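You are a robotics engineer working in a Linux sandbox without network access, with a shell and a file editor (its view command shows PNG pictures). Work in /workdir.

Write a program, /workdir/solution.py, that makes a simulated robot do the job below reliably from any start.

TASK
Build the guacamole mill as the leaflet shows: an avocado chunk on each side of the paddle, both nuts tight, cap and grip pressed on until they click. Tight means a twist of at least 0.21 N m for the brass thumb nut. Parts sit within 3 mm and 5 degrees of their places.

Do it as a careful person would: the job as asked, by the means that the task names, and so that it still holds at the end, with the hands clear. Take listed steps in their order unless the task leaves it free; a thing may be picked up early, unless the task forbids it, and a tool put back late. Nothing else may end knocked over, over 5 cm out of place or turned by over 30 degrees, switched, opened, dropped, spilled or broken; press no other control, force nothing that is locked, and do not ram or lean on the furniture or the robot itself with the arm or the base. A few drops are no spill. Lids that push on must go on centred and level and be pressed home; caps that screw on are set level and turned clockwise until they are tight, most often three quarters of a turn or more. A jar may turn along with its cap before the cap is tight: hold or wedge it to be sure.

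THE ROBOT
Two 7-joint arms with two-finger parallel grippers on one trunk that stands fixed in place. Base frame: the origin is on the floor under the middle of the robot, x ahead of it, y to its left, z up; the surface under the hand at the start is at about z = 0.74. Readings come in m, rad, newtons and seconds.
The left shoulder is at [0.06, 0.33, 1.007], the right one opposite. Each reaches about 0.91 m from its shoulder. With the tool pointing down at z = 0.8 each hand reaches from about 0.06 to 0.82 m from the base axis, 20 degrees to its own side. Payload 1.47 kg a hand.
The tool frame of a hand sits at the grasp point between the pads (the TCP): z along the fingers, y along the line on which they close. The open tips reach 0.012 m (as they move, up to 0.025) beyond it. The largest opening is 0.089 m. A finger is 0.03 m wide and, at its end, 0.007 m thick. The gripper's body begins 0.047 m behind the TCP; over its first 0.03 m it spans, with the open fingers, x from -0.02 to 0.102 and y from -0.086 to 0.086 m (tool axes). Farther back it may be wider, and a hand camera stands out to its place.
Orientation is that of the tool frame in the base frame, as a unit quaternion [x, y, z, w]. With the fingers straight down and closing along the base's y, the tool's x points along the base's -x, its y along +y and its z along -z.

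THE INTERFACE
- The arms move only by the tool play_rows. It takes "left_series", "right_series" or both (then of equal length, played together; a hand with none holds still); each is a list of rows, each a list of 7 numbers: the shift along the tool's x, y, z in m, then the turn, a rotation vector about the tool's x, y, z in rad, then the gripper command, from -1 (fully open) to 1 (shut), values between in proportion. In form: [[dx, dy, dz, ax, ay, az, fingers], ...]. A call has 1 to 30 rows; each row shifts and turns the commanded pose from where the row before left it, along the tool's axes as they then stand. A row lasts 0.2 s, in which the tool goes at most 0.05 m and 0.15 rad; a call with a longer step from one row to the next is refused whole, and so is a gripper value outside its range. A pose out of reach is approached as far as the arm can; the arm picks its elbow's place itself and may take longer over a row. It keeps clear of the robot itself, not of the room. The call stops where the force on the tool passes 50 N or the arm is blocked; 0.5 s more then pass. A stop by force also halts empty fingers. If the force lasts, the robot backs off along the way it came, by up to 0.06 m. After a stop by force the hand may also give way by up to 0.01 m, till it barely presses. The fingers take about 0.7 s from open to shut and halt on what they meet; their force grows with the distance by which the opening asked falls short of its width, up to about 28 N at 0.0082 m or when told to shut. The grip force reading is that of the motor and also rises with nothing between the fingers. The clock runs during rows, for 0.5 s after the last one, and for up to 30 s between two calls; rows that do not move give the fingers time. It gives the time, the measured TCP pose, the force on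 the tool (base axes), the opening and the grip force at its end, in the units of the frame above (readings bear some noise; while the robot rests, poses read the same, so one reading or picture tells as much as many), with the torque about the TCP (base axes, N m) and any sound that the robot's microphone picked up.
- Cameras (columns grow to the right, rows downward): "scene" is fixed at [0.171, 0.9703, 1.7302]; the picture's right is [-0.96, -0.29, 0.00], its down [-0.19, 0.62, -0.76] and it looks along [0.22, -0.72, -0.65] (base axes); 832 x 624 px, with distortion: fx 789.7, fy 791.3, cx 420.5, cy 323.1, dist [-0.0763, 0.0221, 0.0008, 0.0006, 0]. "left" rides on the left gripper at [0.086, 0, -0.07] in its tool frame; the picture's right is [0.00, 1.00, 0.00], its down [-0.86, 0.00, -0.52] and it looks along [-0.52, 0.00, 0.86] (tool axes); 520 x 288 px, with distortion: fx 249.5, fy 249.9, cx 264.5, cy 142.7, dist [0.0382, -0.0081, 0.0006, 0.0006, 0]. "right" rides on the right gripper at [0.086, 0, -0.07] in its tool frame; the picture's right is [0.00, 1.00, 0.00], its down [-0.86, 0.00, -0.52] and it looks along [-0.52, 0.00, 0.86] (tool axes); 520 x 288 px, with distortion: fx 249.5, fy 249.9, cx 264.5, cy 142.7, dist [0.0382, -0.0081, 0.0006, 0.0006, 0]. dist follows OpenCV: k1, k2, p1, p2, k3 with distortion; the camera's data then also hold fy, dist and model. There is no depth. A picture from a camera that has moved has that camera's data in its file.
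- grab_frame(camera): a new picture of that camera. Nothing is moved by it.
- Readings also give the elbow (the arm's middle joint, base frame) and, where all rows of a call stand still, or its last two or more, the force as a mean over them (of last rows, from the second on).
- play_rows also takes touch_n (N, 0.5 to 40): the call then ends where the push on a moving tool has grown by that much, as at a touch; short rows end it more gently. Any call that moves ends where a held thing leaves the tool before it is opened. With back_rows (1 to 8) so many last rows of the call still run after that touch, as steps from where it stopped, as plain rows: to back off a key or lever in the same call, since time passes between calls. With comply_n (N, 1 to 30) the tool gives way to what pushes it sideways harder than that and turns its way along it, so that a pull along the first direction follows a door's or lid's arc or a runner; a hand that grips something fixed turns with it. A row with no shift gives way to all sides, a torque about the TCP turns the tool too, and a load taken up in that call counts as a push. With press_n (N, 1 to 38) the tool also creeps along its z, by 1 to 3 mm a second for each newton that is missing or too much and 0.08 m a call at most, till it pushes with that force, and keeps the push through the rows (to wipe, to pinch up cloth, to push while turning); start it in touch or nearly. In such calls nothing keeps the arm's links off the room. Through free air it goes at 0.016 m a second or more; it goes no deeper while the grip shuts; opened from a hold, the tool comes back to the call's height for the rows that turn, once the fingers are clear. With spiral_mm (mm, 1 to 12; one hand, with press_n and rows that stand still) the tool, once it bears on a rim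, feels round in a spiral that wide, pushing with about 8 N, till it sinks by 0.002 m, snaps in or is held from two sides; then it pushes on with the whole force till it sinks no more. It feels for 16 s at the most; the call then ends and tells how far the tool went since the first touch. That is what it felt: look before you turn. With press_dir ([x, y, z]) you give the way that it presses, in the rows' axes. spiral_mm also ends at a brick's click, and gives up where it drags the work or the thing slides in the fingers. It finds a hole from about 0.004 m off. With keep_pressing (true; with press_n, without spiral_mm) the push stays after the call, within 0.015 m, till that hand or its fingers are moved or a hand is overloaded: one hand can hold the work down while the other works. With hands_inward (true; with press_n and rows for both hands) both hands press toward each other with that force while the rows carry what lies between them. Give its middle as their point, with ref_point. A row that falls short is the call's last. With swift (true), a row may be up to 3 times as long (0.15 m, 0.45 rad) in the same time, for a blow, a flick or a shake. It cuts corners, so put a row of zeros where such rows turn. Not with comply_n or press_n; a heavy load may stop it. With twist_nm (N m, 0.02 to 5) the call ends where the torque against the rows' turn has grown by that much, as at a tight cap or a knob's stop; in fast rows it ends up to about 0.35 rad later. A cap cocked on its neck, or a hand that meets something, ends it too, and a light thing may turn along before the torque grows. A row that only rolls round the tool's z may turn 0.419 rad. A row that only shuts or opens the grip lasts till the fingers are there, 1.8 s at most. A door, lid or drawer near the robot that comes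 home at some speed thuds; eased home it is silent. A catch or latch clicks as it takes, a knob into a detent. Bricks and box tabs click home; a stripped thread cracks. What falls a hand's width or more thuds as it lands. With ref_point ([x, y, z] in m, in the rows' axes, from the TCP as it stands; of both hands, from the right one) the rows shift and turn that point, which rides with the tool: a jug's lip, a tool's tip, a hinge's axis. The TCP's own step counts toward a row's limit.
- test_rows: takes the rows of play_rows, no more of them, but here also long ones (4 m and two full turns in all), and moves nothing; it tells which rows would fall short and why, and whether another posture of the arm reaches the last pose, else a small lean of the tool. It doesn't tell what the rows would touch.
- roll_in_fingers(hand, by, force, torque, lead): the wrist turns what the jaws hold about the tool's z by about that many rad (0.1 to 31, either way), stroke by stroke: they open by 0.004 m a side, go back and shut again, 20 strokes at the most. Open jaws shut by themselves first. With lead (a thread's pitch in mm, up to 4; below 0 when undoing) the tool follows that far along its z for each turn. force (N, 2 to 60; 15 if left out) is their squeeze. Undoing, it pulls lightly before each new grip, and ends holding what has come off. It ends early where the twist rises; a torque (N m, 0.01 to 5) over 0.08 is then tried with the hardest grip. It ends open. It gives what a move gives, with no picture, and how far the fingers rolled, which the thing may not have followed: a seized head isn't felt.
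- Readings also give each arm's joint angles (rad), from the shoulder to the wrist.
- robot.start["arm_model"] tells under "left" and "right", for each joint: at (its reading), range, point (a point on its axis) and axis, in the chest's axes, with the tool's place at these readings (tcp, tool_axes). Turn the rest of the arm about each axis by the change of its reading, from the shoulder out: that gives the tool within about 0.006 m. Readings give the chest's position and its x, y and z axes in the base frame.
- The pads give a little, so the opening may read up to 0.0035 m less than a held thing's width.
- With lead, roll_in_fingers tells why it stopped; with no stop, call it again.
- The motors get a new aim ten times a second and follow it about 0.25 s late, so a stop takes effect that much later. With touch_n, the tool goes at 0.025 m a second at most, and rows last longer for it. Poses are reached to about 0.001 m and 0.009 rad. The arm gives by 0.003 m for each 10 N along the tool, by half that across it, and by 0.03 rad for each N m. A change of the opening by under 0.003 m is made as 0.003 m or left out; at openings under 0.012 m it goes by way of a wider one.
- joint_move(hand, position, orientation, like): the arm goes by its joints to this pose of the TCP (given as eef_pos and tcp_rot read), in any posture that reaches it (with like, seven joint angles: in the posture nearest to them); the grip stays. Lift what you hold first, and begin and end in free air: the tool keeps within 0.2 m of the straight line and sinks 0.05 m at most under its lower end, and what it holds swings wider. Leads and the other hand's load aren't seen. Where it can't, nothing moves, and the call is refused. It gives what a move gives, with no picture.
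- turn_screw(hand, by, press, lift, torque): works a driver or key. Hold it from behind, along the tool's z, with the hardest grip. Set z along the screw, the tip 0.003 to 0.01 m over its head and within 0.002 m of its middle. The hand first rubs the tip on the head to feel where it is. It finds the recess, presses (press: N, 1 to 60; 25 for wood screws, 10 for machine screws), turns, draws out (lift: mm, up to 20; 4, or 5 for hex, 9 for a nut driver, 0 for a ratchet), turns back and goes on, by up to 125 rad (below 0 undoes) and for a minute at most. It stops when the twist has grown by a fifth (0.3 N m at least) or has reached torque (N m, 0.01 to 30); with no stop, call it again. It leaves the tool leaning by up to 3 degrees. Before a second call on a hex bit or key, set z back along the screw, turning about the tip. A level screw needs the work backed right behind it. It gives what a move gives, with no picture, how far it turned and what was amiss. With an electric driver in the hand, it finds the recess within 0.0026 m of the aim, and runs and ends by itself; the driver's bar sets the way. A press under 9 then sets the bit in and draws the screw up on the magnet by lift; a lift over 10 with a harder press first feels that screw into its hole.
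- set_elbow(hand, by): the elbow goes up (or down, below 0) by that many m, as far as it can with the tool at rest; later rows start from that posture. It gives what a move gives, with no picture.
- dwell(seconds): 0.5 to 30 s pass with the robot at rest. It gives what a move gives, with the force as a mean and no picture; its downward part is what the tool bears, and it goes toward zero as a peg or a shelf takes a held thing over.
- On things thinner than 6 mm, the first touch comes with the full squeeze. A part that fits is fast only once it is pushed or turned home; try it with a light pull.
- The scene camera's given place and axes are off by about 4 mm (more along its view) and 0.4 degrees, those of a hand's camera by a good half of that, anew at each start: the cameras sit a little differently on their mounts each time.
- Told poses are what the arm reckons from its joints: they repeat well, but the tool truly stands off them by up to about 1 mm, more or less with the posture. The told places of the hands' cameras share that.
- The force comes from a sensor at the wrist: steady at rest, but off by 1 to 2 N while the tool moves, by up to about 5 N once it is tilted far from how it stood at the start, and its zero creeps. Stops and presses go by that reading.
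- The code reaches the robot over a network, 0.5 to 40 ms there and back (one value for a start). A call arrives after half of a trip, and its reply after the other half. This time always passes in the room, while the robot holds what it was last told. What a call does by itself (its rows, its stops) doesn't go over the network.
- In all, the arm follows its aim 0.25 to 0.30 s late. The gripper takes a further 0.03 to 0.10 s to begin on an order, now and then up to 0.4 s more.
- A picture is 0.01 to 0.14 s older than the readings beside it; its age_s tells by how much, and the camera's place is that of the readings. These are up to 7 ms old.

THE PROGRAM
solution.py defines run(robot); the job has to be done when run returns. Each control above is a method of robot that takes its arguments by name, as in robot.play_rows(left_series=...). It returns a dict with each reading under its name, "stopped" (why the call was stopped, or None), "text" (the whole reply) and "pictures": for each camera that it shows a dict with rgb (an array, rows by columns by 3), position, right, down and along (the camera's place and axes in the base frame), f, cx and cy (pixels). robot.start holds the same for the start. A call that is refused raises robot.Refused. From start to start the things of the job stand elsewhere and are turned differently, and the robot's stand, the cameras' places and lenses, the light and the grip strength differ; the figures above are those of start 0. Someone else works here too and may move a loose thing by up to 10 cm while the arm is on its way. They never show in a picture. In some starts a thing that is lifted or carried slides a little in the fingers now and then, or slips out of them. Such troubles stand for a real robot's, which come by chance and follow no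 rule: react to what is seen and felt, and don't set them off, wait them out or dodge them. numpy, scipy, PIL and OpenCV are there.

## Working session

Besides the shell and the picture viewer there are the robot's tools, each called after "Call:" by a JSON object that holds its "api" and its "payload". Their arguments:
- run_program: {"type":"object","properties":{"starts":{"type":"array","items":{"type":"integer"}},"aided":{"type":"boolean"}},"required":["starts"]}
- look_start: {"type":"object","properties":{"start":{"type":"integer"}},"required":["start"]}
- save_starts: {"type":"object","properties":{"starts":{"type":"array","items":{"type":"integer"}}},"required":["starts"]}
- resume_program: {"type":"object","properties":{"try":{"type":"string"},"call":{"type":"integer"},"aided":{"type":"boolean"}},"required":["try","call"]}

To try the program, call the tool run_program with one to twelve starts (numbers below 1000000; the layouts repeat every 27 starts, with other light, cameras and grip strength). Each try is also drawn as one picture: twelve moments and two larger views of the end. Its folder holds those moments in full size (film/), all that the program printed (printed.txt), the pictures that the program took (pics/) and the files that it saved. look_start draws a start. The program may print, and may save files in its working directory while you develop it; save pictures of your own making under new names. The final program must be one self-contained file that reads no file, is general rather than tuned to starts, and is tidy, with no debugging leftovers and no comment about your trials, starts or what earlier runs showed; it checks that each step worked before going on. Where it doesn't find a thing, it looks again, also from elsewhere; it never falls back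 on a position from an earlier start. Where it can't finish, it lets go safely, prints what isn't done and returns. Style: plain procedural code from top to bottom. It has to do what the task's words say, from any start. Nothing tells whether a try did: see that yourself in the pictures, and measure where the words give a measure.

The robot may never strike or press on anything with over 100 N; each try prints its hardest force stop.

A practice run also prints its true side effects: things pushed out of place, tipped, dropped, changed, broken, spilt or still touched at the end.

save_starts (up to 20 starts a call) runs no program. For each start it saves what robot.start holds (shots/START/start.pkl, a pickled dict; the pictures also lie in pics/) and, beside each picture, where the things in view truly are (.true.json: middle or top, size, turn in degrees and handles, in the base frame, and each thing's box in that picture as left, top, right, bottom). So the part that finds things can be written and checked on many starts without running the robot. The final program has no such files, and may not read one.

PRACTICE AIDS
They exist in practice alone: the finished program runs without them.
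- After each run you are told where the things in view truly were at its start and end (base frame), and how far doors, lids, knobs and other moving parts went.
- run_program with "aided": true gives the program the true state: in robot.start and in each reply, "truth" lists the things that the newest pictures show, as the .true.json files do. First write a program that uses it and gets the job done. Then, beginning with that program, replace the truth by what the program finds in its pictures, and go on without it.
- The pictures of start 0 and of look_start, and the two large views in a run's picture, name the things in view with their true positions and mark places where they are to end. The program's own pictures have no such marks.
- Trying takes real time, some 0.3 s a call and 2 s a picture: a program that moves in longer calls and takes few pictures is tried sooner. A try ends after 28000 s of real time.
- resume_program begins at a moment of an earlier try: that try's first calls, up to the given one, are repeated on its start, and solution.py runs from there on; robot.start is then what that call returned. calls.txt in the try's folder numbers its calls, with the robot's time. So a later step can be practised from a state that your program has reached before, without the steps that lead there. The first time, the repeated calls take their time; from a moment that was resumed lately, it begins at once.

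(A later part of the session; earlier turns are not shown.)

```bash
cd /workdir/dev; cat 60_routes.py 62_survey.py
```

```text
# ---------------------------------------------------------------- finding room for the hand

PARKED = {'right': frame([0.26, -0.35, 1.14], pointing_down(0)), 'left': frame([0.26, 0.56, 1.14], pointing_down(0.8))}
# The pegs and the paddle's socket on the board, and a fence before the things at the table's far left.
FIXTURES = np.vstack([*[lathe((4, 0), (4, 13), x=x, y=y) for x in (-5, 55) for y in (-330, -390)],
                      lathe((11, 0), (11, 16), x=-85, y=-345), slab(500, 1, 0, 100, y=545, spacing=12)])
# How to look at a spot, in order of choice: the camera's dip in degrees, and how much farther off it stays.
STEEP = ((90, 0), (90, 0.04), (78, 0), (90, 0.08), (78, 0.06), (90, 0.13), (64, 0), (64, 0.08))
SLANTING = ((55, 0), (62, 0), (55, 0.04), (62, 0.05), (55, 0.09), (62, 0.1))
AHEAD = np.radians([0, -15, 15, -30, 30, -50, 50, -90, 90])
COLUMNS = [lathe((70, 700), (70, 1000), x=x / MM, y=y / MM)[::3] for x, y in SHOULDERS.values()]


def hand_boxes(opening):
    """The hand as boxes (low corner, high corner) in the tool's axes; the first four are its pads."""
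    half, tip = opening / 2 / MM, tip_reach(opening) / MM
    finger = np.array([[[-15, half, tip - 11], [15, half + 7.5, tip]], [[-16, half, tip - 45], [16, half + 13.5, tip - 11]],
                       [[-13, half, tip - 55], [13, half + 24, tip - 45]], [[-13, half, tip - 66], [13, half + 38, tip - 55]],
                       [[-8, half + 10, -85], [8, 52 + 0.76 * half, tip - 63]]])
    fingers = np.stack([finger, np.sort(finger * [1, -1, 1], axis=1)], 1).reshape(-1, 2, 3)
    return MM * np.concatenate([fingers, [
        [[-24, -53, -70], [24, 53, -47]], [[-31, -53, -110], [31, 53, -70]], [[-40, -55, -230], [40, 55, -110]],
        [[-58, -18, -120], [-30, 18, -77]], [[73, -14, -100], [111, 14, -63]],
        [[55, -7, -112], [80, 7, -85]], [[30, -7, -130], [55, 7, -100]]]])


def box_corners(boxes):
    return np.stack([boxes[:, pick, [0, 1, 2]] for pick in np.ndindex(2, 2, 2)], 1).reshape(-1, 3)


def gap_to(points, pose, boxes):
    """The least distance from some points to boxes that ride on a pose, up to 5 cm."""
    local = apply(inverse(pose), points).astype(np.float32)
    local = local[((local > boxes[:, 0].min(0) - 0.05) & (local < boxes[:, 1].max(0) + 0.05)).all(1)]
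    gaps = [np.maximum(np.maximum(low - local, local - high), 0) for low, high in boxes.astype(np.float32)]
    return np.sqrt(min((gap * gap).sum(1).min(initial=0.0025) for gap in gaps))


def to_wall(points):
    return apply(inverse(STATE['bench']), points)[..., 1] - WALL


def headroom(poses, boxes):
    """For each pose, the least distance of boxes that ride on it from the bench, and from the wall less a margin."""
    points = box_corners(boxes) @ poses[:, :3, :3].transpose(0, 2, 1) + poses[:, None, :3, 3]
    return np.minimum(points[..., 2] - ground(points), to_wall(points) - 0.008).min(1)


def obstacles(*but):
    """Points on all that stands on the bench, but for some parts."""
    rim = slab(*(BOARD_HIGH - BOARD_LOW) / MM, 0, 0)[::2] + [*(BOARD_LOW + BOARD_HIGH) / 2, 0]
    rim = rim[np.isclose(rim[:, :2], BOARD_LOW).any(1) | np.isclose(rim[:, :2], BOARD_HIGH).any(1)]
    points = np.vstack([apply(STATE['bench'], np.vstack([FIXTURES, rim])), *STATE['cradles'].values(), *COLUMNS,
                        *[body_of(part) for part in STATE['parts'] if not any(part is other for other in but)]])
    return points[np.unique(np.round(points / 0.003) @ [1e6, 1e3, 1], return_index=True)[1]]


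def arm_gaps(hand, angles, points):
    """For rows of joint angles: the least distance of forearm and wrist from some points and from the wall."""
    joints = arm_frames(hand, angles)[1]
    balls = np.stack([joints[:, 3], (joints[:, 3] + joints[:, 4]) / 2, joints[:, 4], joints[:, 6]], 1)
    radii = np.array([0.1, 0.095, 0.095, 0.06])
    return (np.minimum(cKDTree(points).query(balls, distance_upper_bound=0.16)[0], to_wall(balls)) - radii).min(1)


def judge(hand, poses, openings, points, rise, least=1.5 * MM):
    """What each tool pose costs, coming down on it from above: infinite if it is out of reach or has no room."""
    poses, costs, shapes = np.array(poses), np.full(len(poses), np.inf), [hand_boxes(opening) for opening in openings]
    roomy = np.min([headroom(poses, boxes) for boxes in shapes], 0) > least
    if not roomy.any():
        return costs
    angles, good = postures(hand, poses)
    above, good_above = postures(hand, [shifted(pose, Z * rise) for pose in poses], angles)
    good &= good_above & (np.abs(above - angles).max(1) < 0.5 + 3 * rise) & (arm_gaps(hand, angles, points) > 0.005)
    for index in np.flatnonzero(good & roomy):
        gap, height = min(0.05, to_wall(apply(poses[index], box_corners(shapes[0]))).min() / 2 - 0.007), 0.0
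        while gap > least and height < rise + 0.004:
            here = gap_to(points, shifted(poses[index], Z * height), shapes[0])
            gap, height = min(gap, here + height / 20 * (here > least)), height + max(here, 0.004)
        if gap > least:
            wrist, stretched = np.abs(angles[index, 4:]), above[index, 3] < 0.72
            costs[index] = 4 * np.exp(-gap / 0.005) + 0.3 * wrist[0] + 0.1 * wrist[2] ** 2 + 2 * (wrist[2] > 2.85) + 3 * stretched
    return costs


def route_is_clear(hand, stations, points, margin):
    """Whether the hand and its load stay clear while the joints go evenly from each posture to the next."""
    path = np.vstack([np.linspace(a, b, int(np.abs(b - a).max() / (0.012 + 2 * margin)) + 2)
                      for a, b in zip(stations, stations[1:])])
    poses = arm_frames(hand, path)[0]
    shapes = [(np.eye(4), hand_boxes(float(reading(hand, 'width'))))]
    if STATE['held']:
        body = KINDS[STATE['held']['part']['kind']]['body']
        shapes.append((STATE['held']['pose'], np.array([[body.min(0), body.max(0)]])))
    return (all(headroom(poses @ place, boxes).min() > margin for place, boxes in shapes)
            and all(gap_to(points, pose @ place, boxes) > margin for pose in poses[np.argsort(poses[:, 2, 3])] for place, boxes in shapes)
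            and arm_gaps(hand, path, points).min() > -0.01)


def stations_over(hand, pose, angles, points, margin):
    """The clear poses at and straight over a pose that the arm reaches from its posture there, each with its posture."""
    poses = [shifted(pose, Z * rise) for rise in np.arange(11) * 0.025]
    above, good = postures(hand, poses, angles)
    above[0], good[0] = angles, True
    return [station for station, within in zip(zip(poses, above), np.cumprod(good))
            if within and route_is_clear(hand, [station[1]] * 2, points, margin)]


def travel(hand, goal):
    """Takes the tool to a pose by the lowest clear route: straight up, across by the joints, straight down."""
    other = HANDS[hand == 'right']
    if np.linalg.norm(STATE['aim'][other][:3, 3] - PARKED[other][:3, 3]) > 0.01 and goal is not PARKED[hand]:
        travel(other, PARKED[other])
    points = obstacles(*[STATE['held']['part']] if STATE['held'] else [])
    start = STATE['aim'][hand]
    passes = [frame([x, y * (1 if hand == 'left' else -1), 1.14], pose[:3, :3])
              for pose in (goal, start) for x, y in ((0.5, 0.15), (0.4, 0.3))]
    detours = [[(pose, angles)] for pose, angles, good in zip(passes, *postures(hand, passes)) if good]
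    for margin, ways in ((0.02, [[]]), (0.01, [[]]), (0.02, detours), (0.007, [[], *detours]), (0.003, [[], *detours])):
        ladders = [stations_over(hand, start, reading(hand, 'joint angles'), points, margin),
                   stations_over(hand, goal, postures(hand, [goal])[0][0], points, margin)]
        rungs = {tuple(sum(pose[2, 3] < height for pose, _ in ladder[:-1]) for ladder in ladders)
                 for height in np.arange(0.75, 1.3, 0.025)} if all(ladders) else ()
        for route in [[ladders[0][up], *way, ladders[1][down]] for way in ways for up, down in sorted(rungs)]:
            if route_is_clear(hand, [angles for _, angles in route], points, margin):
                if route[0][0][2, 3] > start[2, 3]:
                    go(hand, route[0][0], stride=0.03)
                for pose, angles in route[1:]:
                    swing_to(hand, pose, angles)
                if route[-1][0][2, 3] > goal[2, 3]:
                    go(hand, goal, stride=0.03)
                return
    raise Setback(f'no clear route for the {hand} hand')


def hands_for(spot):
    """The hands that may work at a spot, the handier one first."""
    return ('left', 'right') if spot[1] > STATE['bench'][1, 3] + 0.12 else ('right', 'left')[:1 + (spot[1] > -0.2)]


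def view_of(spot, distance, headings=None, hand=None, vantages=STEEP):
    """Takes a picture of a spot from the handiest place, with the camera toward one of some headings, the first if it can."""
    points, choices = obstacles(), np.arange(12) * np.pi / 6 if headings is None else headings
    for hand in [hand] if hand else hands_for(spot):
        for dip, further in vantages:
            axes = [pointing_down(angle, np.radians(dip - 90) + CAMERA_DIP) for angle in choices]
            poses = [frame(spot - tool @ apply(CAMERA_MOUNT, Z * (distance + further)), tool) for tool in axes]
            costs = judge(hand, poses, [float(reading(hand, 'width'))], points, 0.02, least=0.022)
            costs += 0 if headings is None else 2 * np.abs(wrap(headings - headings[0], np.pi))
            if np.isfinite(costs.min()):
                travel(hand, poses[costs.argmin()])
                return look(hand)
    raise Setback('there is no place to look from')


# ---------------------------------------------------------------- looking over the bench

# Places for the camera over the bench, in the axes of the mill's base: hand, x, y and heading.
LOOKOUTS = (('right', -0.13, -0.05, 1.57), ('right', -0.02, -0.2, 1.57), ('right', -0.13, -0.3, -1.57),
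            ('right', 0.03, -0.36, -1.57), ('left', -0.13, 0.36, 1.57), ('left', -0.07, 0.2, -1.57))
SURE, SEEN = 0.45, 0.3


def overhead(place, heading):
    """The tool's pose with its camera at a place and looking straight down."""
    axes = pointing_down(heading, CAMERA_DIP)
    return frame(place - axes @ CAMERA_MOUNT[:3, 3], axes)


def find_base():
    """Raises the hands, finds the mill's base and returns the pictures taken."""
    pictures = STATE['robot'].start['pictures']
    views = [make_view(pictures[hand], FULL_OPENING, STATE['mount'][hand]) for hand in HANDS]
    for hand in HANDS:
        if STATE['aim'][hand][2, 3] < 1.07:
            lift(hand, 1.08 - STATE['aim'][hand][2, 3], stride=0.025)
    swing_to('left', PARKED['left'], postures('left', [PARKED['left']])[0][0])
    for place in ([0.5, -0.08, 1.22], [0.45, -0.25, 1.22], [0.45, 0.08, 1.22]):
        goal = overhead(place, np.pi / 2)
        swing_to('right', goal, postures('right', [goal])[0][0])
        views.append(look('right'))
        for part in sort_out(sightings('base', views) + sightings('deck', views), []):
            if part['kind'] == 'base' and part['score'] > 0.5:
                part.update(pose=part['pose'] @ frame(axes=turn(Z * np.pi * (part['pose'][0, 0] < 0))), placed=True)
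                STATE['parts'], STATE['bench'] = [part], part['pose']
                return views[2:]
    raise Setback('the base of the mill is not to be seen')


def find_leaflet(views):
    """Finds the leaflet behind the mill, so that the hands keep clear of it."""
    def pose_of(x, y, heading):
        return STATE['bench'] @ frame([x, y, TABLE_TOP - BOARD_TOP], turn(Z * heading))

    best = np.array([0.17, 0.0, 0.0])
    for scale in (4, 2, 2, 1):
        for step in np.diag([0.007, 0.012, 0.03]) * scale:
            best = max((best + k * step for k in range(-2, 3)), key=lambda at: cover('leaflet', pose_of(*at), views))
    pose = fit('leaflet', pose_of(*best), views, (8, 8, 0.1), (0.1, 0.1, 3))[0]
    STATE['parts'].append({'kind': 'leaflet', 'pose': pose, 'score': 1.0, 'placed': True})


def loose(kind=None):
    held = STATE['held'] and STATE['held']['part']
    return [part for part in STATE['parts'] if not part['placed'] and part is not held and kind in (None, part['kind'])]


def placed(kind):
    return [part for part in STATE['parts'] if part['placed'] and part['kind'] == kind]


def notice(views, afresh=None):
    """Brings the loose parts up to date with new pictures; looks anew for those in doubt, and for one kind."""
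    for view in views:
        view.pop('clear', None)
    parts = loose()
    for part in parts:
        points = body_of(part)[::5]
        seen = [view for view in views if sample(clear_pixels(view), project(view, points)[None]).mean() > 0.6
                and unit(view['eye'][:3, 3] - points[0])[2] > 0.5]
        if seen:
            pose, part['score'] = settle(part['kind'], part['pose'], seen, 3, (5, 3, 2))
            part['pose'] = pose if part['score'] > SURE else part['pose']
    others = [part for part in STATE['parts'] if not any(part is one for one in parts)]
    for kind, traits in KINDS.items():
        known = sum(part['kind'] == kind and part['score'] > SURE for part in STATE['parts'])
        if known < traits['count'] or kind == afresh:
            parts += sightings(kind, views)
    STATE['parts'] = others + sort_out(parts, others)


def survey(shift=(0, 0)):
    """Takes pictures of the whole bench from above."""
    views = []
    for hand, x, y, heading in LOOKOUTS:
        goal = overhead(apply(STATE['bench'], [x + shift[0], y + shift[1], 0.39]), heading)
        if postures(hand, [goal])[1][0]:
            travel(hand, goal)
            set_opening(hand, FULL_OPENING)
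            views.append(look(hand))
    return views


def take_stock():
    """Finds the base, the leaflet and the parts, and with their help the true mounts of the cameras."""
    views = find_base() + survey()
    find_leaflet(views)
    notice(views)
    marks = [part for part in STATE['parts']
             if part['score'] > 0.6 and lean_of(part['pose']) < 2 and part['kind'] not in ('leaflet', 'crank')]
    for hand in HANDS:
        own = [view for view in views if view['hand'] == hand]
        STATE['mount'][hand] = calibrate(own, marks) if own else STATE['mount'][hand]
    for part in loose() + placed('base'):
        part['pose'] = settle(part['kind'], part['pose'], views, 2, (3, 2))[0]
```

```bash
cd /workdir/dev; cat 64_grips.py 66_seats.py
```

```text
# ---------------------------------------------------------------- choosing a grip

def pinch(point, width, bite, pitch=0, aside=0, spin=0, roll=0, cost=0.0):
    """A way to hold a part: the pads close on a point of it, so far within their tips and aside (mm, degrees)."""
    axes = turn(Z * np.radians(spin)) @ turn(X * np.radians(roll)) @ pointing_down(0, np.radians(pitch))
    place = np.multiply(point, MM) - axes @ [aside * MM, 0, tip_reach(width * MM) - bite * MM]
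    return {'pose': frame(place, axes), 'width': width * MM, 'cost': cost}


def from_above(point, width, depth, pitches=(0, -15, 15), spins=(0,), roll=0):
    """Pinches from above, in which the pads reach so deep under a point at the top of the part."""
    return [pinch(np.subtract(point, Z * (depth - 15 * abs(np.sin(np.radians(pitch))))), width, 0, pitch, 0, spin, roll,
                  cost=abs(pitch) / 10) for pitch in pitches for spin in spins]


def across(height, width, depth, pitches, cost=0):
    """Pinches for a turned part that lies on its side, in which a corner of the pads reaches so deep past its axis."""
    return [pinch((np.sign(pitch) * depth, 0, height), width, 0, pitch, 15 * np.sign(pitch * (90 - abs(pitch))),
                  cost=cost + abs(abs(pitch) - 45) / 25 + 7 / depth) for pitch in pitches]


def tube_grips(length, width):
    return (from_above((0, 0, length), width, 20) + across(length - 16, width, 7.5, (-45, 45, -60, 60, -30, 30, -75, 75))
            + across(8, width, 6, (-70, 70), cost=3))


GRIPS = {
    'long spacer': tube_grips(75, 20),
    'short spacer': tube_grips(60, 20),
    'bowl': [grip for side in (-1, 1) for grip in from_above((0, side * 58, 56), 6, 15, roll=-15 * side)],
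    'deck': from_above((63.5, 0, 12), 17, 16, spins=(-90, 90)),
    'hopper': [grip for side in (-1, 1) for grip in from_above((0, side * 59, 66), 5, 17, roll=-12 * side)],
    'sieve': from_above((0, 0, 19), 22, 13),
    'paddle': from_above((0, 0, 106), 10, 30, (0,), range(0, 180, 15)) + from_above((0, 0, 106), 10, 25, (-15, 15), (0, 90)),
    'chunk': [pinch((x, 0, 19), 42, 4.5, pitch * side, 0, 90 + 90 * side)
              for x, pitch in ((-7, 13), (-7, 11), (-3, 8), (0, 4)) for side in (1, -1)],
    'bridge': from_above((0, 0, 14), 30, 11, spins=(90,)),
    'nut': from_above((0, 0, 14), 29, 11, (0,)),
    'crank': from_above((0, -24, 12), 24, 9.5, spins=(-90, 90)),
    'cap': from_above((0, 0, 18), 19, 14) + across(10, 19, 6.5, (-45, 45, -60, 60)),
    'grip': from_above((0, 0, 35), 26, 20) + across(22, 26, 9.5, (-45, 45, -60, 60, -30, 30)),
}
# Further grips that serve only to set a part down where it is easier to take.
ROUGH_GRIPS = {
    'long spacer': [grip for height in (37, 60) for depth in (7.5, 3) for grip in across(height, 20, depth, (-90, 90))],
    'short spacer': [grip for depth in (7.5, 3) for grip in across(30, 20, depth, (-90, 90))],
    'bridge': [grip for y in (-55, 55) for grip in from_above((0, y, 14), 30, 11, (0,), (-90, 90))]
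    + [pinch((0, y, z), 30, 0, pitch, 0, 90, cost=4) for y, z, pitch in ((-90, 6, 50), (-97, 3, 36), (-100, 2, 30))],
    'chunk': from_above((-5, 0, 29), 42, 20, (0, -15, 15, -30, 30), (0, 180)),
    'nut': [pinch((0, 0, 9.5), 29, bite, pitch, aside, cost=4 / bite + abs(aside) / 10 + abs(pitch) / 60)
            for bite in (2.5, 5) for pitch in (0, 20, -20, 40, -40, 60, -60, 90, -90) for aside in (-9, 0, 9)]
    + [pinch((0, 0, 12), 29, 0, pitch, 15 * np.sign(pitch), cost=4) for pitch in (120, -120, 130, -130)],
    'cap': across(8, 19, 6.5, (-90, 90)),
    'grip': across(22, 26, 9.5, (-90, 90)),
}


def symmetries(kind, flips=False):
    """The turns that leave a kind of part looking the same."""
    traits = KINDS[kind]
    turns = [frame(axes=turn(Z * 2 * np.pi * k / traits['turns'])) for k in range(traits['turns'])]
    over = frame(Z * traits['height'], turn(X * np.pi))
    return turns + [over @ one for one in turns if flips and traits['flips']]


def release_opening(width):
    """How far the fingers open to let go of a part; a wide part leaves little room."""
    return width + (0.008 if width < 0.04 else 0.004)


def best_seat(hand, kind, grip, seats, points, limit=np.inf):
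    """For a part held in a grip: the cost, the part's pose and the tool's pose at the handiest of some seats."""
    best = (limit, None, None)
    for seat in sorted(seats, key=lambda seat: seat['cost']):
        if seat['cost'] < best[0]:
            poses = [seat['pose'] @ one @ grip['pose'] for one in symmetries(kind)]
            costs = judge(hand, poses, [release_opening(grip['width']), grip['width']], points, seat['rise']) + seat['cost']
            if costs.min() < best[0]:
                best = (costs.min(), seat, poses[costs.argmin()])
    return best


def plan_pick(part, grips, seats, *without):
    """The handiest way to take a part to one of some seats, if some other parts were not there, or None."""
    kind, plans = part['kind'], []
    points, others = obstacles(*without), obstacles(part, *without)
    stands = [part['pose'] @ one for one in symmetries(kind, flips=True)]
    for rank, hand in enumerate(hands_for(middle_of(part))):
        for grip in sorted(grips, key=lambda grip: grip['cost']):
            least = min([plan['cost'] for plan in plans], default=np.inf) - grip['cost'] - rank
            at_seat = None
            options = [stand for stand in stands if (stand @ grip['pose'])[2, 2] < -0.45]
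            for spare in (0.022, 0.012, 0.006) if options and least > 0 else ():
                costs = judge(hand, [stand @ grip['pose'] for stand in options],
                              [grip['width'] + spare, grip['width']], points, HOVER)
                costs += [2 * ((stand @ grip['pose'])[2, 0] < -0.4) for stand in options]
                if costs.min() < least:
                    at_seat = best_seat(hand, kind, grip, seats, others, least)[0] if at_seat is None else at_seat
                    cost = costs.min() + at_seat
                    if cost < least:
                        least = cost
                        plans.append({'cost': cost + grip['cost'] + rank, 'hand': hand, 'grip': grip, 'seats': seats,
                                      'stand': options[costs.argmin()], 'opening': grip['width'] + spare})
    return min(plans, key=lambda plan: plan['cost'], default=None)


# ---------------------------------------------------------------- the places in the mill

# For each kind, in the leaflet's order: the part that shows where it goes, its spots on that part and its
# height there, and the heights above its place at which it may catch on the way down (all in mm).
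RODS_AT = [(0, -92), (0, 92)]
PLACES = {
    'long spacer': ('base', RODS_AT, 22, [177]),
    'bowl': ('base', [(0, 0)], 22, [5]),
    'deck': ('base', [(0, 0)], 97, [102]),
    'hopper': ('deck', [(0, 0)], -6, [18]),
    'sieve': ('hopper', [(0, 0)], 3.5, [15]),
    'paddle': ('sieve', [(0, 0)], 3.5, [16]),
    'chunk': ('paddle', [(28, 0), (-28, 0)], 0, []),
    'short spacer': ('deck', RODS_AT, 12, [90]),
    'bridge': ('paddle', [(0, 0)], 71, [57, 47, 35, 30]),
    'nut': ('bridge', RODS_AT, 14, [16]),
    'crank': ('paddle', [(0, 0)], 106, [22, 12]),
    'cap': ('crank', [(0, 0)], 12, [10]),
    'grip': ('crank', [(0, -62)], 12, [20]),
}
# The heights over their places below which nuts must be turned, and cap and grip be pressed (mm).
FREE_TRAVEL_ENDS = {'nut': 11, 'cap': 4, 'grip': 6}
THREAD, TIGHT = 1.25 * MM, 0.3
# The crank hangs a little on the shaft's key, and turns on it by so much to either side (rad).
CRANK_SAG, CRANK_PLAY = 0.06, 0.05
SOFT_SQUEEZE = 2 * MM
HOVER, SQUEEZE_OPENING = 0.06, 0.058
# The room that the mill takes up as it grows.
MILL = np.vstack([slab(150, 230, 0, 109, spacing=12), lathe((64, 109), (64, 157)), slab(30, 220, 109, 199, spacing=12)])


def places(kind):
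    """The poses of a kind of part in the finished mill."""
    guide, spots, z, _ = PLACES[kind]
    pose = placed(guide)[0]['pose']
    pointer = placed({'chunk': 'paddle', 'crank': 'paddle', 'nut': 'bridge'}.get(kind, 'deck')) or placed('base')
    level = turn(Z * wrap(heading_of(pointer[0]['pose']), np.pi))
    axes = pose[:3, :3] if guide == 'crank' else level
    if kind == 'chunk':
        pose = shifted(pose, (placed('deck')[0]['pose'] - pose)[:3, 3] * [0.5, 0.5, 0])
    return [frame(pose[:3, 3] + axes @ [x * MM, y * MM, z * MM], axes if kind == 'grip' else level @ turn(Z * np.pi * (x < 0)))
            for x, y in spots]


def free_seats(kind, but=None):
    """Where a part may be let go: at a place that no other has taken, or, where it can slide home, some way above it."""
    seats = []
    for index, pose in enumerate(places(kind)):
        if not any(part['place'] == index and part is not but for part in placed(kind)):
            for short in (0, 0.02, 0.04, 0.06) if 'spacer' in kind else (0.002, 0.005, 0.009, 0.016, 0.025) if kind == 'chunk' else (0,):
                catches = [height * MM - short for height in PLACES[kind][3]]
                rise = max([0.016 if kind == 'nut' else 0.04 - short, *catches]) + 0.018
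                seats.append({'place': index, 'pose': shifted(pose, Z * short), 'short': short, 'catches': catches,
                              'rise': rise, 'cost': short * (5 if catches else 300)})
    return seats


def serving_hands():
    """The hands that reach over the middle of the mill."""
    over = frame(apply(placed('base')[0]['pose'], Z * 0.26), pointing_down(0))
    return [hand for hand in HANDS if postures(hand, [over])[1][0]] or HANDS


def pick_cost(hand, kind, pose, points):
    """What it would cost to take a part with a pose in a grip that brings it to its place, or stands a nut up."""
    lying = lean_of(pose) > 45
    grips = across(9.5, 29, 3, (45, -45)) if kind == 'nut' and lying else GRIPS[kind][:6]
    turns = symmetries(kind, flips=True)[::2 if KINDS[kind]['turns'] > 2 and not lying else 1]
    tools = [pose @ one @ grip['pose'] for grip in grips for one in turns]
    tools, width = [tool for tool in tools if tool[2, 2] < -0.45], GRIPS[kind][0]['width']
    return judge(hand, tools, [width + 0.012, width], points, HOVER).min() if tools else np.inf


def spare_seats(part):
    """Free spots on the bench where a part may be set down, upright or else on its side, and be taken again with ease."""
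    kind, found = part['kind'], []
    others = np.vstack([obstacles(part), apply(placed('base')[0]['pose'], MILL)])
    taken = cKDTree(np.vstack([others[others[:, 2] > BOARD_TOP + 2 * MM], body_of(part)])[:, :2])
    spots = apply(STATE['bench'], np.stack(np.meshgrid(np.arange(-0.21, 0.24, 0.01), np.arange(-0.5, 0.51, 0.01), [0]), -1))
    spots = spots.reshape(-1, 3)
    hands = serving_hands()
    reach = np.min([np.linalg.norm(spots[:, :2] - SHOULDERS[hand], axis=1) for hand in hands], 0)
    spots = spots[(reach > 0.26) & (reach < 0.66) & (taken.query(spots[:, :2])[0] > 0.03)]
    for lean in (0, 90) if lean_of(part['pose']) > 70 else (0,):
        for heading in np.arange(4 if lean else max(1, 4 // KINDS[kind]['turns'])) * np.pi / 2:
            shape = resting(kind, np.zeros(3), heading, lean, 0)
            plan = np.unique(np.round(apply(shape, KINDS[kind]['body'])[:, :2] / 0.008), axis=0) * 0.008
            points = spots[:, None] + np.c_[plan, np.zeros(len(plan))]
            room, beyond = taken.query(points[..., :2], distance_upper_bound=0.1)[0].min(1), off_board(points)
            costs = np.linalg.norm(spots - middle_of(part), axis=1) + 6 * np.exp(-room / 0.03)
            to_edges = apply(inverse(STATE['bench']), points)[..., :2].min(1) - [TABLE_EDGE + 0.025, WALL + 0.06]
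            costs[(room < 0.016) | (beyond.max(1) > -0.006) & (beyond.min(1) < 0.015) | (to_edges.min(1) < 0)] = np.inf
            for _ in range(6):
                spot, cost = spots[costs.argmin()], costs.min()
                costs[np.linalg.norm(spots - spot, axis=1) < 0.06] = np.inf
                pose = shifted(shape, [*spot[:2], ground(spot)])
                hand = min(hands, key=lambda hand: np.linalg.norm(spot[:2] - SHOULDERS[hand]))
                cost += pick_cost(hand, kind, pose, others) + lean / (8 if kind == 'nut' else 30) if np.isfinite(cost) else 0
                found += [(cost, pose)] if np.isfinite(cost) else []
    return [{'pose': shifted(pose, Z * short), 'short': short, 'catches': [], 'rise': HOVER, 'cost': cost + 100 * short}
            for cost, pose in sorted(found, key=lambda pair: pair[0])[:12]
            for short in ((0, 0.005, 0.009, 0.012) if kind in ('nut', 'bridge') else (0,))]


def plan_aside(part, *without):
    return plan_pick(part, GRIPS[part['kind']] + ROUGH_GRIPS.get(part['kind'], []), spare_seats(part), *without)


def first_to_move(part, plan_for):
    """The loose neighbour of a part without which there would be a plan for it, or None."""
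    near = cKDTree(body_of(part))
    gaps = [(near.query(body_of(other))[0].min(), other) for other in loose() if other is not part]
    for gap, other in sorted(gaps, key=lambda pair: pair[0])[:3]:
        if gap < 0.07 and plan_for(other) and plan_aside(other):
            return other
    return None


def in_the_way(part):
    """Which part to set aside, if there is no way to bring a part straight to its place: a neighbour or the part itself."""
    seats = free_seats(part['kind'])
    return (first_to_move(part, lambda other: plan_pick(part, GRIPS[part['kind']], seats, other))
            or plan_aside(part) and part or first_to_move(part, lambda other: plan_aside(part, other)))


def under_deck():
    """The loose parts that could not be taken from under the deck's edge."""
    deck = cKDTree(apply(places('deck')[0], DECK)[:, :2])
    return [part for part in loose() if part['kind'] != 'deck' and deck.query(body_of(part)[:, :2])[0].min() < 0.042]
```

```bash
cd /workdir/dev; cat 70_steps.py
```

```text
# ---------------------------------------------------------------- taking a part

def seen_at(kind, spot, views):
    """The loose part of a kind that some new pictures show at a spot, or None."""
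    notice(views, afresh=kind)
    log('close look', kind, [(round(p['score'], 2), middle_of(p), round(lean_of(p['pose']))) for p in loose(kind)])
    seen = [part for part in loose(kind) if part['score'] > SURE and np.linalg.norm(middle_of(part) - spot) < 0.025]
    return max(seen, key=lambda part: part['score'], default=None)


def find_hole(part, views):
    """Turns a lying cap or grip end for end if the last picture shows its hole at the other end than was thought."""
    kind, view, height = part['kind'], views[-1], KINDS[part['kind']]['height']
    top_shows = (view['eye'][:3, 3] - middle_of(part)) @ part['pose'][:3, 2] > 0
    radius, contrast = {'cap': (0.0045, 0.55), 'grip': (0.0075, 0.78)}[kind]
    face = np.vstack([circle(share * radius, height * top_shows) for share in (0.2, 0.45, 0.75, 1)])
    dark, bright = np.percentile(sample(view['image'].mean(2), project(view, apply(part['pose'], face))[None]), [10, 75])
    log('hole', kind, 'top shows', top_shows, round(dark / bright, 2), round(bright))
    if (dark < contrast * bright) == top_shows:
        part['pose'] = settle(kind, part['pose'] @ frame(Z * height, turn(X * np.pi)), views, 3, (5, 3, 2))[0]


def close_look(part):
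    """Looks from close by at where a loose part was; returns it as it lies now, or None, and the pictures.

    A picture from above does not tell which way round a nut or a lying cap or grip is, so these get a second one."""
    kind, spot = part['kind'], middle_of(part)
    size = np.ptp(KINDS[kind]['body'], axis=0).max()
    views = [view_of(spot, 0.18 + size / 2, AHEAD if size > 0.2 else None)]
    part = seen_at(kind, spot, views)
    if part and (kind == 'nut' or kind in ('cap', 'grip') and lean_of(part['pose']) > 45):
        turns = np.radians(np.arange(90, 450, 30) if kind == 'nut' else np.add.outer([0, -15, 15, -30, 30], [0, 180]).ravel())
        views.append(view_of(middle_of(part), 0.18, np.arctan2(*part['pose'][1::-1, 2]) + turns, vantages=SLANTING))
        part = seen_at(kind, spot, views)
        if part and kind != 'nut':
            find_hole(part, views)
    return part, views


def find(kind, choice=0):
    """Finds a loose part of a kind, if need be by looking over the whole bench again; returns it and some pictures."""
    for shift in (None, (0, 0), (0.06, 0.07), (-0.04, -0.08)):
        if shift:
            notice(survey(shift), afresh=kind)
        for _ in range(3):
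            known = sorted([part for part in loose(kind) if part['score'] > SURE], key=lambda part: lean_of(part['pose']))
            part, views = close_look(known[choice % len(known)]) if known else (None, [])
            if part:
                return part, views
    raise Setback(f'no {kind} is to be seen')


def hover_over(part, plan, views):
    """Brings the open hand over a part and looks whether it is still there; returns its pose for the grip."""
    hand, grip, kind = plan['hand'], plan['grip'], part['kind']
    travel(hand, shifted(plan['stand'] @ grip['pose'], Z * HOVER))
    set_opening(hand, plan['opening'])
    if part['placed']:
        return plan['stand']
    view = look(hand)
    guesses = [part['pose']]
    if CRADLED[0] in KINDS[kind]['rests']:
        guesses = [shifted(part['pose'], Z * (level - part['pose'][2, 3])) for _, level in KINDS[kind]['rests']]
    pose = max((settle(kind, guess, [view, *views], 2, (6, 3, 2)) for guess in guesses), key=lambda fitted: fitted[1])[0]
    share = fit(kind, pose, [view], (1, 1, 1), (0.3, 0.3, 1), reaches=(4, 3))[1]
    log('hover', kind, round(share, 2), pose[:3, 3] - part['pose'][:3, 3], round(lean_of(pose)))
    if share < 0.3:
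        raise Setback(f'the {kind} is no longer where it was')
    spin = swing(plan['stand'][:3, 2], pose[:3, 2] * np.sign(pose[:3, 2] @ plan['stand'][:3, 2]))
    stand = pose @ inverse(part['pose']) @ plan['stand']
    part['pose'] = pose
    return frame(stand[:3, 3], spin @ plan['stand'][:3, :3]) if KINDS[kind]['turns'] > 2 else stand


def held_pose():
    return tool_pose(STATE['held']['hand']) @ STATE['held']['pose']


def tool_for(pose):
    """The tool's pose at which the held part has a pose."""
    return pose @ inverse(STATE['held']['pose'])


def check_hold(resting_still=False):
    """Finds in a picture how the held part sits in the fingers, where it may have slid or swung."""
    held = STATE['held']
    view, kind = look(held['hand']), held['part']['kind']
    tool = view['tool']
    pads = apply(tool, Z * (tip_reach(held['width']) - 0.007))
    axes = np.c_[unit(np.cross(tool[:3, 1], Z)), tool[:3, 1], unit(np.cross(np.cross(tool[:3, 1], Z), tool[:3, 1]))]
    roll = 4 if kind in ('bowl', 'hopper') else 0.4
    doubts = [((1.2, 0.3, 0.3), (roll, 0.5, 0.4), (5, 3, 2))] if resting_still else [
        ((0.3, 0.2, 0.6), (roll, 1, 0.4), (5, 3, 2)), ((1, 0.3, 4), (roll, 5, 0.6), (16, 10, 6, 3, 2))]
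    fits = [fit(kind, tool @ held['pose'], [view], shift, tip, axes, pads, reaches) for shift, tip, reaches in doubts]
    for pose, share in fits:
        change = inverse(tool @ held['pose']) @ pose
        log('in hand', round(share, 2), (tool @ held['pose'])[:3, :3] @ change[:3, 3] @ axes, np.degrees(turn_of(pose @ inverse(tool @ held['pose'])) @ axes))
    pose, share = fits[-1] if fits[-1][1] > fits[0][1] + 0.08 else fits[0]
    if kind == 'crank':
        pose = fit('keyhole', pose, [view], (1, 1, 0.01), (0.01, 0.01, 0.01), reaches=(4, 3, 2))[0]
    held['pose'] = inverse(tool) @ pose
    return share


def seize(part, plan, views=()):
    """Goes down on a part and closes the fingers on it."""
    hand, grip, kind = plan['hand'], plan['grip'], part['kind']
    stand = hover_over(part, plan, views)
    goal, STATE['grip'] = stand @ grip['pose'], grip
    go(hand, shifted(goal, Z * min(0.045, STATE['aim'][hand][2, 3] - goal[2, 3])), stride=0.01)
    stopped = move(hand, shifted(goal, Z * 0.02), stride=0.004, touch_n=4) or move(hand, goal, stride=0.003, touch_n=4)
    if stopped and tool_pose(hand)[2, 3] > goal[2, 3] + 2 * MM:
        raise Setback(f'the fingers met something on their way to the {kind}')
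    set_opening(hand, grip['width'] - SOFT_SQUEEZE if kind == 'chunk' else 0)
    width = float(reading(hand, 'width'))
    if abs(width - grip['width']) > 4.5 * MM or width < 0.7 * MM:
        set_opening(hand, plan['opening'])
        raise Setback(f'the fingers did not close on the {kind} as they should')
    miss = inverse(tool_pose(hand)) @ goal
    origin = {'pose': stand, 'short': 0, 'catches': [], 'rise': HOVER, **({'place': part['place']} if part['placed'] else {})}
    STATE['held'] = {'hand': hand, 'part': part, 'width': grip['width'], 'from': origin, 'seat': origin,
                     'pose': frame(miss[:3, 3] * [1, 0, 1], turn(turn_of(miss) * Y)) @ inverse(grip['pose'])}
    if CRADLED[0] in KINDS[kind]['rests'] and BOARD_TOP + 6 * MM < stand[2, 3] < BOARD_TOP + 12 * MM:
        STATE['cradles'][kind] = body_of(part)[KINDS[kind]['body'][:, 2] < 7 * MM]
    part['placed'] = False


def take(part, plan, views=()):
    """Seizes a part and lifts it."""
    seize(part, plan, views)
    check_hold(resting_still=True)
    lift(plan['hand'], 0.012, stride=0.004)
    lift(plan['hand'], HOVER - 0.012)


def is_held():
    """Whether the fingers still bear on what they took."""
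    hand, width = STATE['held']['hand'], STATE['held']['width']
    return reading(hand, 'width') > max(width - 6 * MM, 0.5 * MM) and reading(hand, 'gripper_force') > 0.4


def check_still_held():
    if not is_held():
        raise Setback(f"the {STATE['held']['part']['kind']} has left the fingers")


# ---------------------------------------------------------------- setting a part down

def carry_to(seats):
    """Carries the held part to over the handiest of some seats; returns the seat with the part's pose in it."""
    held = STATE['held']
    hand, kind = held['hand'], held['part']['kind']
    for _ in range(3):
        grip = {'pose': inverse(held['pose']), 'width': held['width']}
        _, seat, tool = best_seat(hand, kind, grip, seats, obstacles(held['part']))
        if seat is None:
            raise Setback(f'there is no room to set the {kind} down as it is held')
        goal = tool @ held['pose']
        travel(hand, shifted(tool, Z * seat['rise']))
        held['seat'] = {**seat, 'pose': goal}
        check_still_held()
        if check_hold() < 0.25:
            raise Setback(f'the {kind} does not sit in the fingers as it should')
        if np.linalg.norm(turn_of(grip['pose'] @ held['pose'])) < 0.06:
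            return held['seat']
    raise Setback(f'the {kind} keeps shifting in the fingers')


def height_over(seat):
    return held_pose()[2, 3] - seat['pose'][2, 3]


def sink(seat, end, touch):
    """Lowers the held part straight to a height over its seat, slowly where it may catch, and stops at a touch."""
    hand, height, rows = STATE['held']['hand'], height_over(seat), []
    down, goal = -STATE['aim'][hand][2, :3], shifted(STATE['aim'][hand], Z * (end - height))
    while height > end + 1e-4:
        near = any(-4 * MM < height - catch < 6 * MM for catch in [*seat['catches'], 0])
        step = min(1.3 * MM if near else 4 * MM, height - end)
        rows.append([*(down * step).tolist(), 0, 0, 0, STATE['fingers'][hand]])
        height -= step
    note_aim(hand, goal, play(hand, rows, touch_n=touch))


def bear_at(hand, goal):
    """Takes the tool to a pose close by; returns the mean force and torque on it there."""
    go(hand, goal, stride=0.0015)
    replies = [command('dwell', seconds=0.5) for _ in range(4)]
    return np.mean([[reply[f'{hand}_ft_force'], reply[f'{hand}_ft_torque']] for reply in replies], 0)


def feel_way(step):
    """Presses the held part lightly on what stops it, finds the spot from the torque and takes a step toward the way in."""
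    hand, kind = STATE['held']['hand'], STATE['held']['part']['kind']
    start, pose = STATE['aim'][hand], held_pose()
    force, torque = bear_at(hand, shifted(start, -Z * 0.005)) - bear_at(hand, shifted(start, Z * 0.0015))
    if force[2] > 3:
        lever = np.cross(force, torque) / (force @ force)
        spot = start[:3, 3] + lever + force * (pose[2, 3] - start[2, 3] - lever[2]) / force[2]
        holes = apply(pose, [[0, y, 0] for y in {'deck': (-ROD_Y, ROD_Y), 'bridge': (-ROD_Y, 0, ROD_Y)}.get(kind, (0,))])
        away = min(spot - holes, key=np.linalg.norm) * (-1 if kind in ('bowl', 'hopper', 'sieve', 'paddle') else 1)
        log('feel', force, torque, away)
        go(hand, shifted(STATE['aim'][hand], unit(away * [1, 1, 0]) * step))


def wiggle_down(depth):
    """Lowers the held part in small circles, past a ledge or a tight spot; the crank also turns to and fro for its key."""
    hand, twist = STATE['held']['hand'], 0.1 * (STATE['held']['part']['kind'] == 'crank')
    changes = [[1.1 * MM * np.cos(row * np.pi / 4), 1.1 * MM * np.sin(row * np.pi / 4), -depth * row / 20,
                0, 0, twist * np.sin(row * np.pi / 5)] for row in range(20)] + [[0, 0, -depth, 0, 0, 0]]
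    move(hand, *[nudged(STATE['aim'][hand], held_pose()[:3, 3], np.eye(3), change) for change in changes], touch_n=12)


def slide_down(seat, end, enough):
    """Lowers the held part toward a height over its seat till it is low enough; feels its way where it catches."""
    kind, before = STATE['held']['part']['kind'], np.inf
    for count in range(10):
        sink(seat, end, touch=2.5 if kind == 'chunk' else 4)
        height = height_over(seat)
        log('height', round(height, 4), held_pose()[:2, 3] - seat['pose'][:2, 3])
        check_still_held()
        if height < enough:
            return
        if height > before - MM:
            if not seat['catches']:
                break
            if count % 4 != 3 and any(abs(height - catch) < 3.5 * MM for catch in seat['catches']):
                feel_way(0.9 * MM)
            else:
                wiggle_down(min(height - end, 0.006))
        before = min(before, height)
    raise Setback(f'the {kind} does not go into its place')


def line_up(seat, height):
    """Lowers the held part to a height over its seat in short steps, and takes up what the arm strays from its aim."""
    hand = STATE['held']['hand']
    for rest in (0.004, 0.002, 0):
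        go(hand, shifted(seat['pose'], Z * (height + rest)) @ inverse(held_pose()) @ STATE['aim'][hand], stride=0.002)
        log('line', held_pose()[:3, 3] - seat['pose'][:3, 3], np.degrees(turn_of(held_pose() @ inverse(seat['pose']))))


def lower_into(seat):
    """Lowers the held part into its seat. The bridge goes onto the paddle's shaft first, and with it to the rods."""
    hand, kind = STATE['held']['hand'], STATE['held']['part']['kind']
    top = max([0.002, *seat['catches']])
    go(hand, *[tool_for(shifted(seat['pose'], Z * (top + height))) for height in (0.016, 0.01)], stride=0.004)
    if 'place' not in seat:
        return slide_down(seat, 0 if seat['short'] else -2.5 * MM, 2.5 * MM)
    line_up(seat, top + 3 * MM)
    if kind == 'bridge':
        slide_down(seat, 0.043, 0.045)
        line_up(seat, 0.037)
        slide_down(seat, 0.0315, 0.033)
        go(hand, shifted(STATE['aim'][hand], (placed('deck')[0]['pose'] - seat['pose'])[:3, 3] * [1, 1, 0]), stride=0.001)
    slide_down(seat, 0 if seat['short'] else 2 * MM if kind == 'grip' else -2.5 * MM, FREE_TRAVEL_ENDS.get(kind, 2) * MM)
    if kind == 'nut' and height_over(seat) < 3 * MM:
        raise Setback('the nut slides down the rod without taking its thread')


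def let_go(seat):
    """Opens the fingers a little and draws the hand straight up."""
    held = STATE['held']
    hand, part, pose = held['hand'], held['part'], held_pose()
    felt = is_held() and not seat['short'] and part['kind'] not in FREE_TRAVEL_ENDS
    set_opening(hand, release_opening(held['width']))
    sag = turn(X * CRANK_SAG * (part['kind'] == 'crank' and 'place' in seat))
    part['pose'] = frame([*pose[:2, 3], seat['pose'][2, 3] - seat['short']], seat['pose'][:3, :3] @ sag)
    part.update(placed='place' in seat, place=seat.get('place'), score=1.0, hand=hand, felt=felt, home=False)
    STATE.update(held=None, grip=None)
    lift(hand, 0.02, stride=0.005)
    lift(hand, max(seat['rise'] - 0.02, 0.001), stride=0.02)


def set_aside(part):
    """Moves a loose part to a free spot where it is easy to take."""
    found, views = close_look(part)
    plan = found and plan_aside(found)
    if not plan:
        raise Setback(f"there is no way to move the {part['kind']} aside")
    log('aside', part['kind'], plan['hand'], round(plan['cost'], 2), plan['opening'])
    take(found, plan, views)
    seat = carry_to(plan['seats'])
    lower_into(seat)
    let_go(seat)


def draw_out():
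    """Raises the held part out of the seat for which it was meant, with a wiggle where it binds."""
    hand, seat = STATE['held']['hand'], STATE['held']['seat']
    for _ in range(5):
        rest = seat['rise'] - height_over(seat)
        if rest < 2 * MM or not move(hand, shifted(STATE['aim'][hand], Z * rest), stride=0.004, touch_n=6):
            return
        wiggle_down(-0.006)


def put_back():
    """Returns the held part to where it was taken."""
    held = STATE['held']
    hand, seat = held['hand'], held['from']
    draw_out()
    check_hold()
    STATE['cradles'].pop(held['part']['kind'], None)
    travel(hand, tool_for(shifted(seat['pose'], Z * HOVER)))
    go(hand, tool_for(shifted(seat['pose'], Z * 0.025)), stride=0.008)
    sink(seat, -MM, touch=4)
    let_go(seat)


# ---------------------------------------------------------------- making parts fast

def clicked():
    return 'snap' in STATE['heard'] or 'click' in STATE['heard']


def roll(hand, turns, pitch):
    """Turns the nut between the fingers; returns whether the twist has risen to that of a tight nut."""
    reply = command('roll_in_fingers', hand=hand, by=float(turns * 2 * np.pi), force=20, torque=TIGHT, lead=pitch / MM)
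    STATE['aim'][hand], stopped = tool_pose(hand), reply['stopped'] or ''
    if 'nothing' in stopped:
        raise Setback('the nut is not between the fingers')
    return 'twist' in stopped


def screw_down(seat):
    """Turns the held nut down its thread till it is tight; one that binds early is backed off and started anew."""
    hand, backed_off = STATE['held']['hand'], False
    for _ in range(8):
        turns = height_over(seat) / THREAD
        tight = roll(hand, np.clip(turns + 0.3, 1.5, 4.9), THREAD if turns > 0.5 else 0.01 * THREAD)
        log('screwed', round(height_over(seat), 4))
        peek(hand)
        if tight and (height_over(seat) < 2.5 * MM or backed_off):
            return
        if tight:
            backed_off = True
            roll(hand, -1, -THREAD)
    raise Setback('the nut does not get tight')


def press_home():
    """Presses the held cap down till it clicks."""
    hand = STATE['held']['hand']
    for force in (13, 20, 30):
        if not clicked():
            stand_still(hand, 3, press_n=force, press_dir=(-tool_pose(hand)[2, :3]).tolist())
    if not clicked():
        raise Setback('the cap does not click')


def straighten(seat):
    """Turns the held crank to and fro through its play, which brings it and the paddle in line with the bridge."""
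    hand, pose = STATE['held']['hand'], held_pose()
    heading = wrap(heading_of(placed('bridge')[0]['pose']), np.pi)
    off = heading - heading_of(pose)
    go(hand, *[nudged(STATE['aim'][hand], pose[:3, 3], np.eye(3), [0, 0, 0, 0, 0, off + side * np.copysign(CRANK_PLAY, off)])
               for side in (1, -1, 0)], stride=0.001)
    seat['pose'][:3, :3] = placed('paddle')[0]['pose'][:3, :3] = turn(Z * heading)


def fasten(seat):
    """Screws down the held nut, straightens the held crank or presses on the held cap."""
    part = STATE['held']['part']
    if part['kind'] == 'nut':
        screw_down(seat)
    elif part['kind'] == 'crank':
        straighten(seat)
    elif part['kind'] == 'cap':
        press_home()
    part['fast'] = part['kind'] == 'nut' or clicked()


def plan_squeeze():
    """The hand and the level tool pose with one finger under the crank's end and the other over the grip."""
    place, points = places('grip')[0], obstacles(*placed('crank'), *placed('grip'))
    ways = [turn(Z * np.radians(heading)) @ place[:3, 0] for heading in (0, -10, 10, -20, 20, -30, 30, -40, 40)]
    goals = [frame(apply(place, [0, aside, 0.014]) - way * (tip_reach(SQUEEZE_OPENING) - 0.007), np.c_[np.cross(up, way), up, way])
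             for way in ways for aside in (0.005, 0.008) for up in (Z, -Z)]
    gaps = np.array([min(gap_to(points, goal @ frame(-Z * back), hand_boxes(SQUEEZE_OPENING)) for back in (0, 0.01, 0.02))
                     for goal in goals])
    plans = []
    for rank, hand in enumerate(HANDS):
        costs = judge(hand, [goal @ frame(-Z * 0.05) for goal in goals], [SQUEEZE_OPENING], obstacles(), 0.04)
        costs[(gaps < MM) | ~postures(hand, goals)[1]] = np.inf
        costs += np.arange(len(goals)) / 30 + rank
        plans.append((costs.min(), hand, goals[costs.argmin()]))
    cost, hand, goal = min(plans, key=lambda plan: plan[0])
    if not np.isfinite(cost):
        raise Setback('no hand gets round the end of the crank')
    return hand, goal


def squeeze_grip(part):
    """Presses the grip onto its pin between two fingers, since the crank would give way to a push from above."""
    hand, goal = plan_squeeze()
    travel(hand, goal @ frame(-Z * 0.05))
    set_opening(hand, SQUEEZE_OPENING)
    go(hand, goal @ frame(-Z * 0.027), stride=0.008)
    go(hand, shifted(STATE['aim'][hand], Z * (goal[2, 3] - tool_pose(hand)[2, 3])))
    STATE['heard'] = ''
    if not move(hand, STATE['aim'][hand] @ frame(Z * 0.027), stride=0.003, touch_n=2.5):
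        peek(hand)
        set_opening(hand, 0)
        stand_still(hand, 3)
        peek(hand)
        set_opening(hand, SQUEEZE_OPENING)
    go(hand, STATE['aim'][hand] @ frame(-Z * 0.05), stride=0.005)
    part['fast'], placed('crank')[0]['home'] = clicked(), False
    if not part['fast']:
        raise Setback('the grip does not click')


# ---------------------------------------------------------------- looking at the mill

def measure(part, view):
    """Finds where a placed part sits; returns the share of its outline that shows.

    The plates go with the rods, so all that is built moves with them; cap and grip move with the crank."""
    order = ['base', *PLACES]
    above = [other for other in STATE['parts'] if other['placed'] and other['kind'] in order[order.index(part['kind']) + 1:]
             and other['kind'] not in ('paddle', 'sieve')]
    view = {**view, 'hidden': [outline(view, corners(body_of(other)))[3] for other in above]}
    spin = 4 if KINDS[part['kind']]['turns'] < 3 else 0.01
    if part['kind'] == 'paddle' and placed('bridge'):
        pose, share = fit('shaft', part['pose'], [{**view, 'hidden': ()}], (2, 2, 0.01), (0.01, 0.01, 0.01), reaches=(5, 3, 2))
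    else:
        pose, share = fit(part['kind'], part['pose'], [view], (3, 3, 0.2), (0.02, 0.02, spin), reaches=(8, 5, 3, 2))
    log('measure', part['kind'], round(share, 2), pose[:3, 3], pose[:3, 3] - part['pose'][:3, 3], round(np.degrees(heading_of(pose)), 1))
    if share > SEEN:
        change = pose @ inverse(part['pose'])
        along = order if part['kind'] in ('base', 'deck', 'bridge') else order[-2:] if part['kind'] == 'crank' else ()
        for other in STATE['parts']:
            if other is part or other['placed'] and other['kind'] in along:
                other['pose'] = change @ other['pose']
        part['seen by'] = view['hand']
    return share


def inspect(hand, kinds, heading=0):
    """Looks at the mill from above; measures its top plate, the paddle or the crank, and the placed parts of some kinds."""
    plate = (placed('bridge') or placed('deck') or placed('base'))[0]
    view = view_of(apply(plate['pose'], Z * 0.02), 0.22, heading + AHEAD, hand)
    kinds = {*kinds, 'crank' if placed('crank') else 'paddle'} - {plate['kind']}
    for part in [plate, *[part for kind in PLACES if kind in kinds for part in placed(kind)]]:
        part['score'] = measure(part, view)
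```

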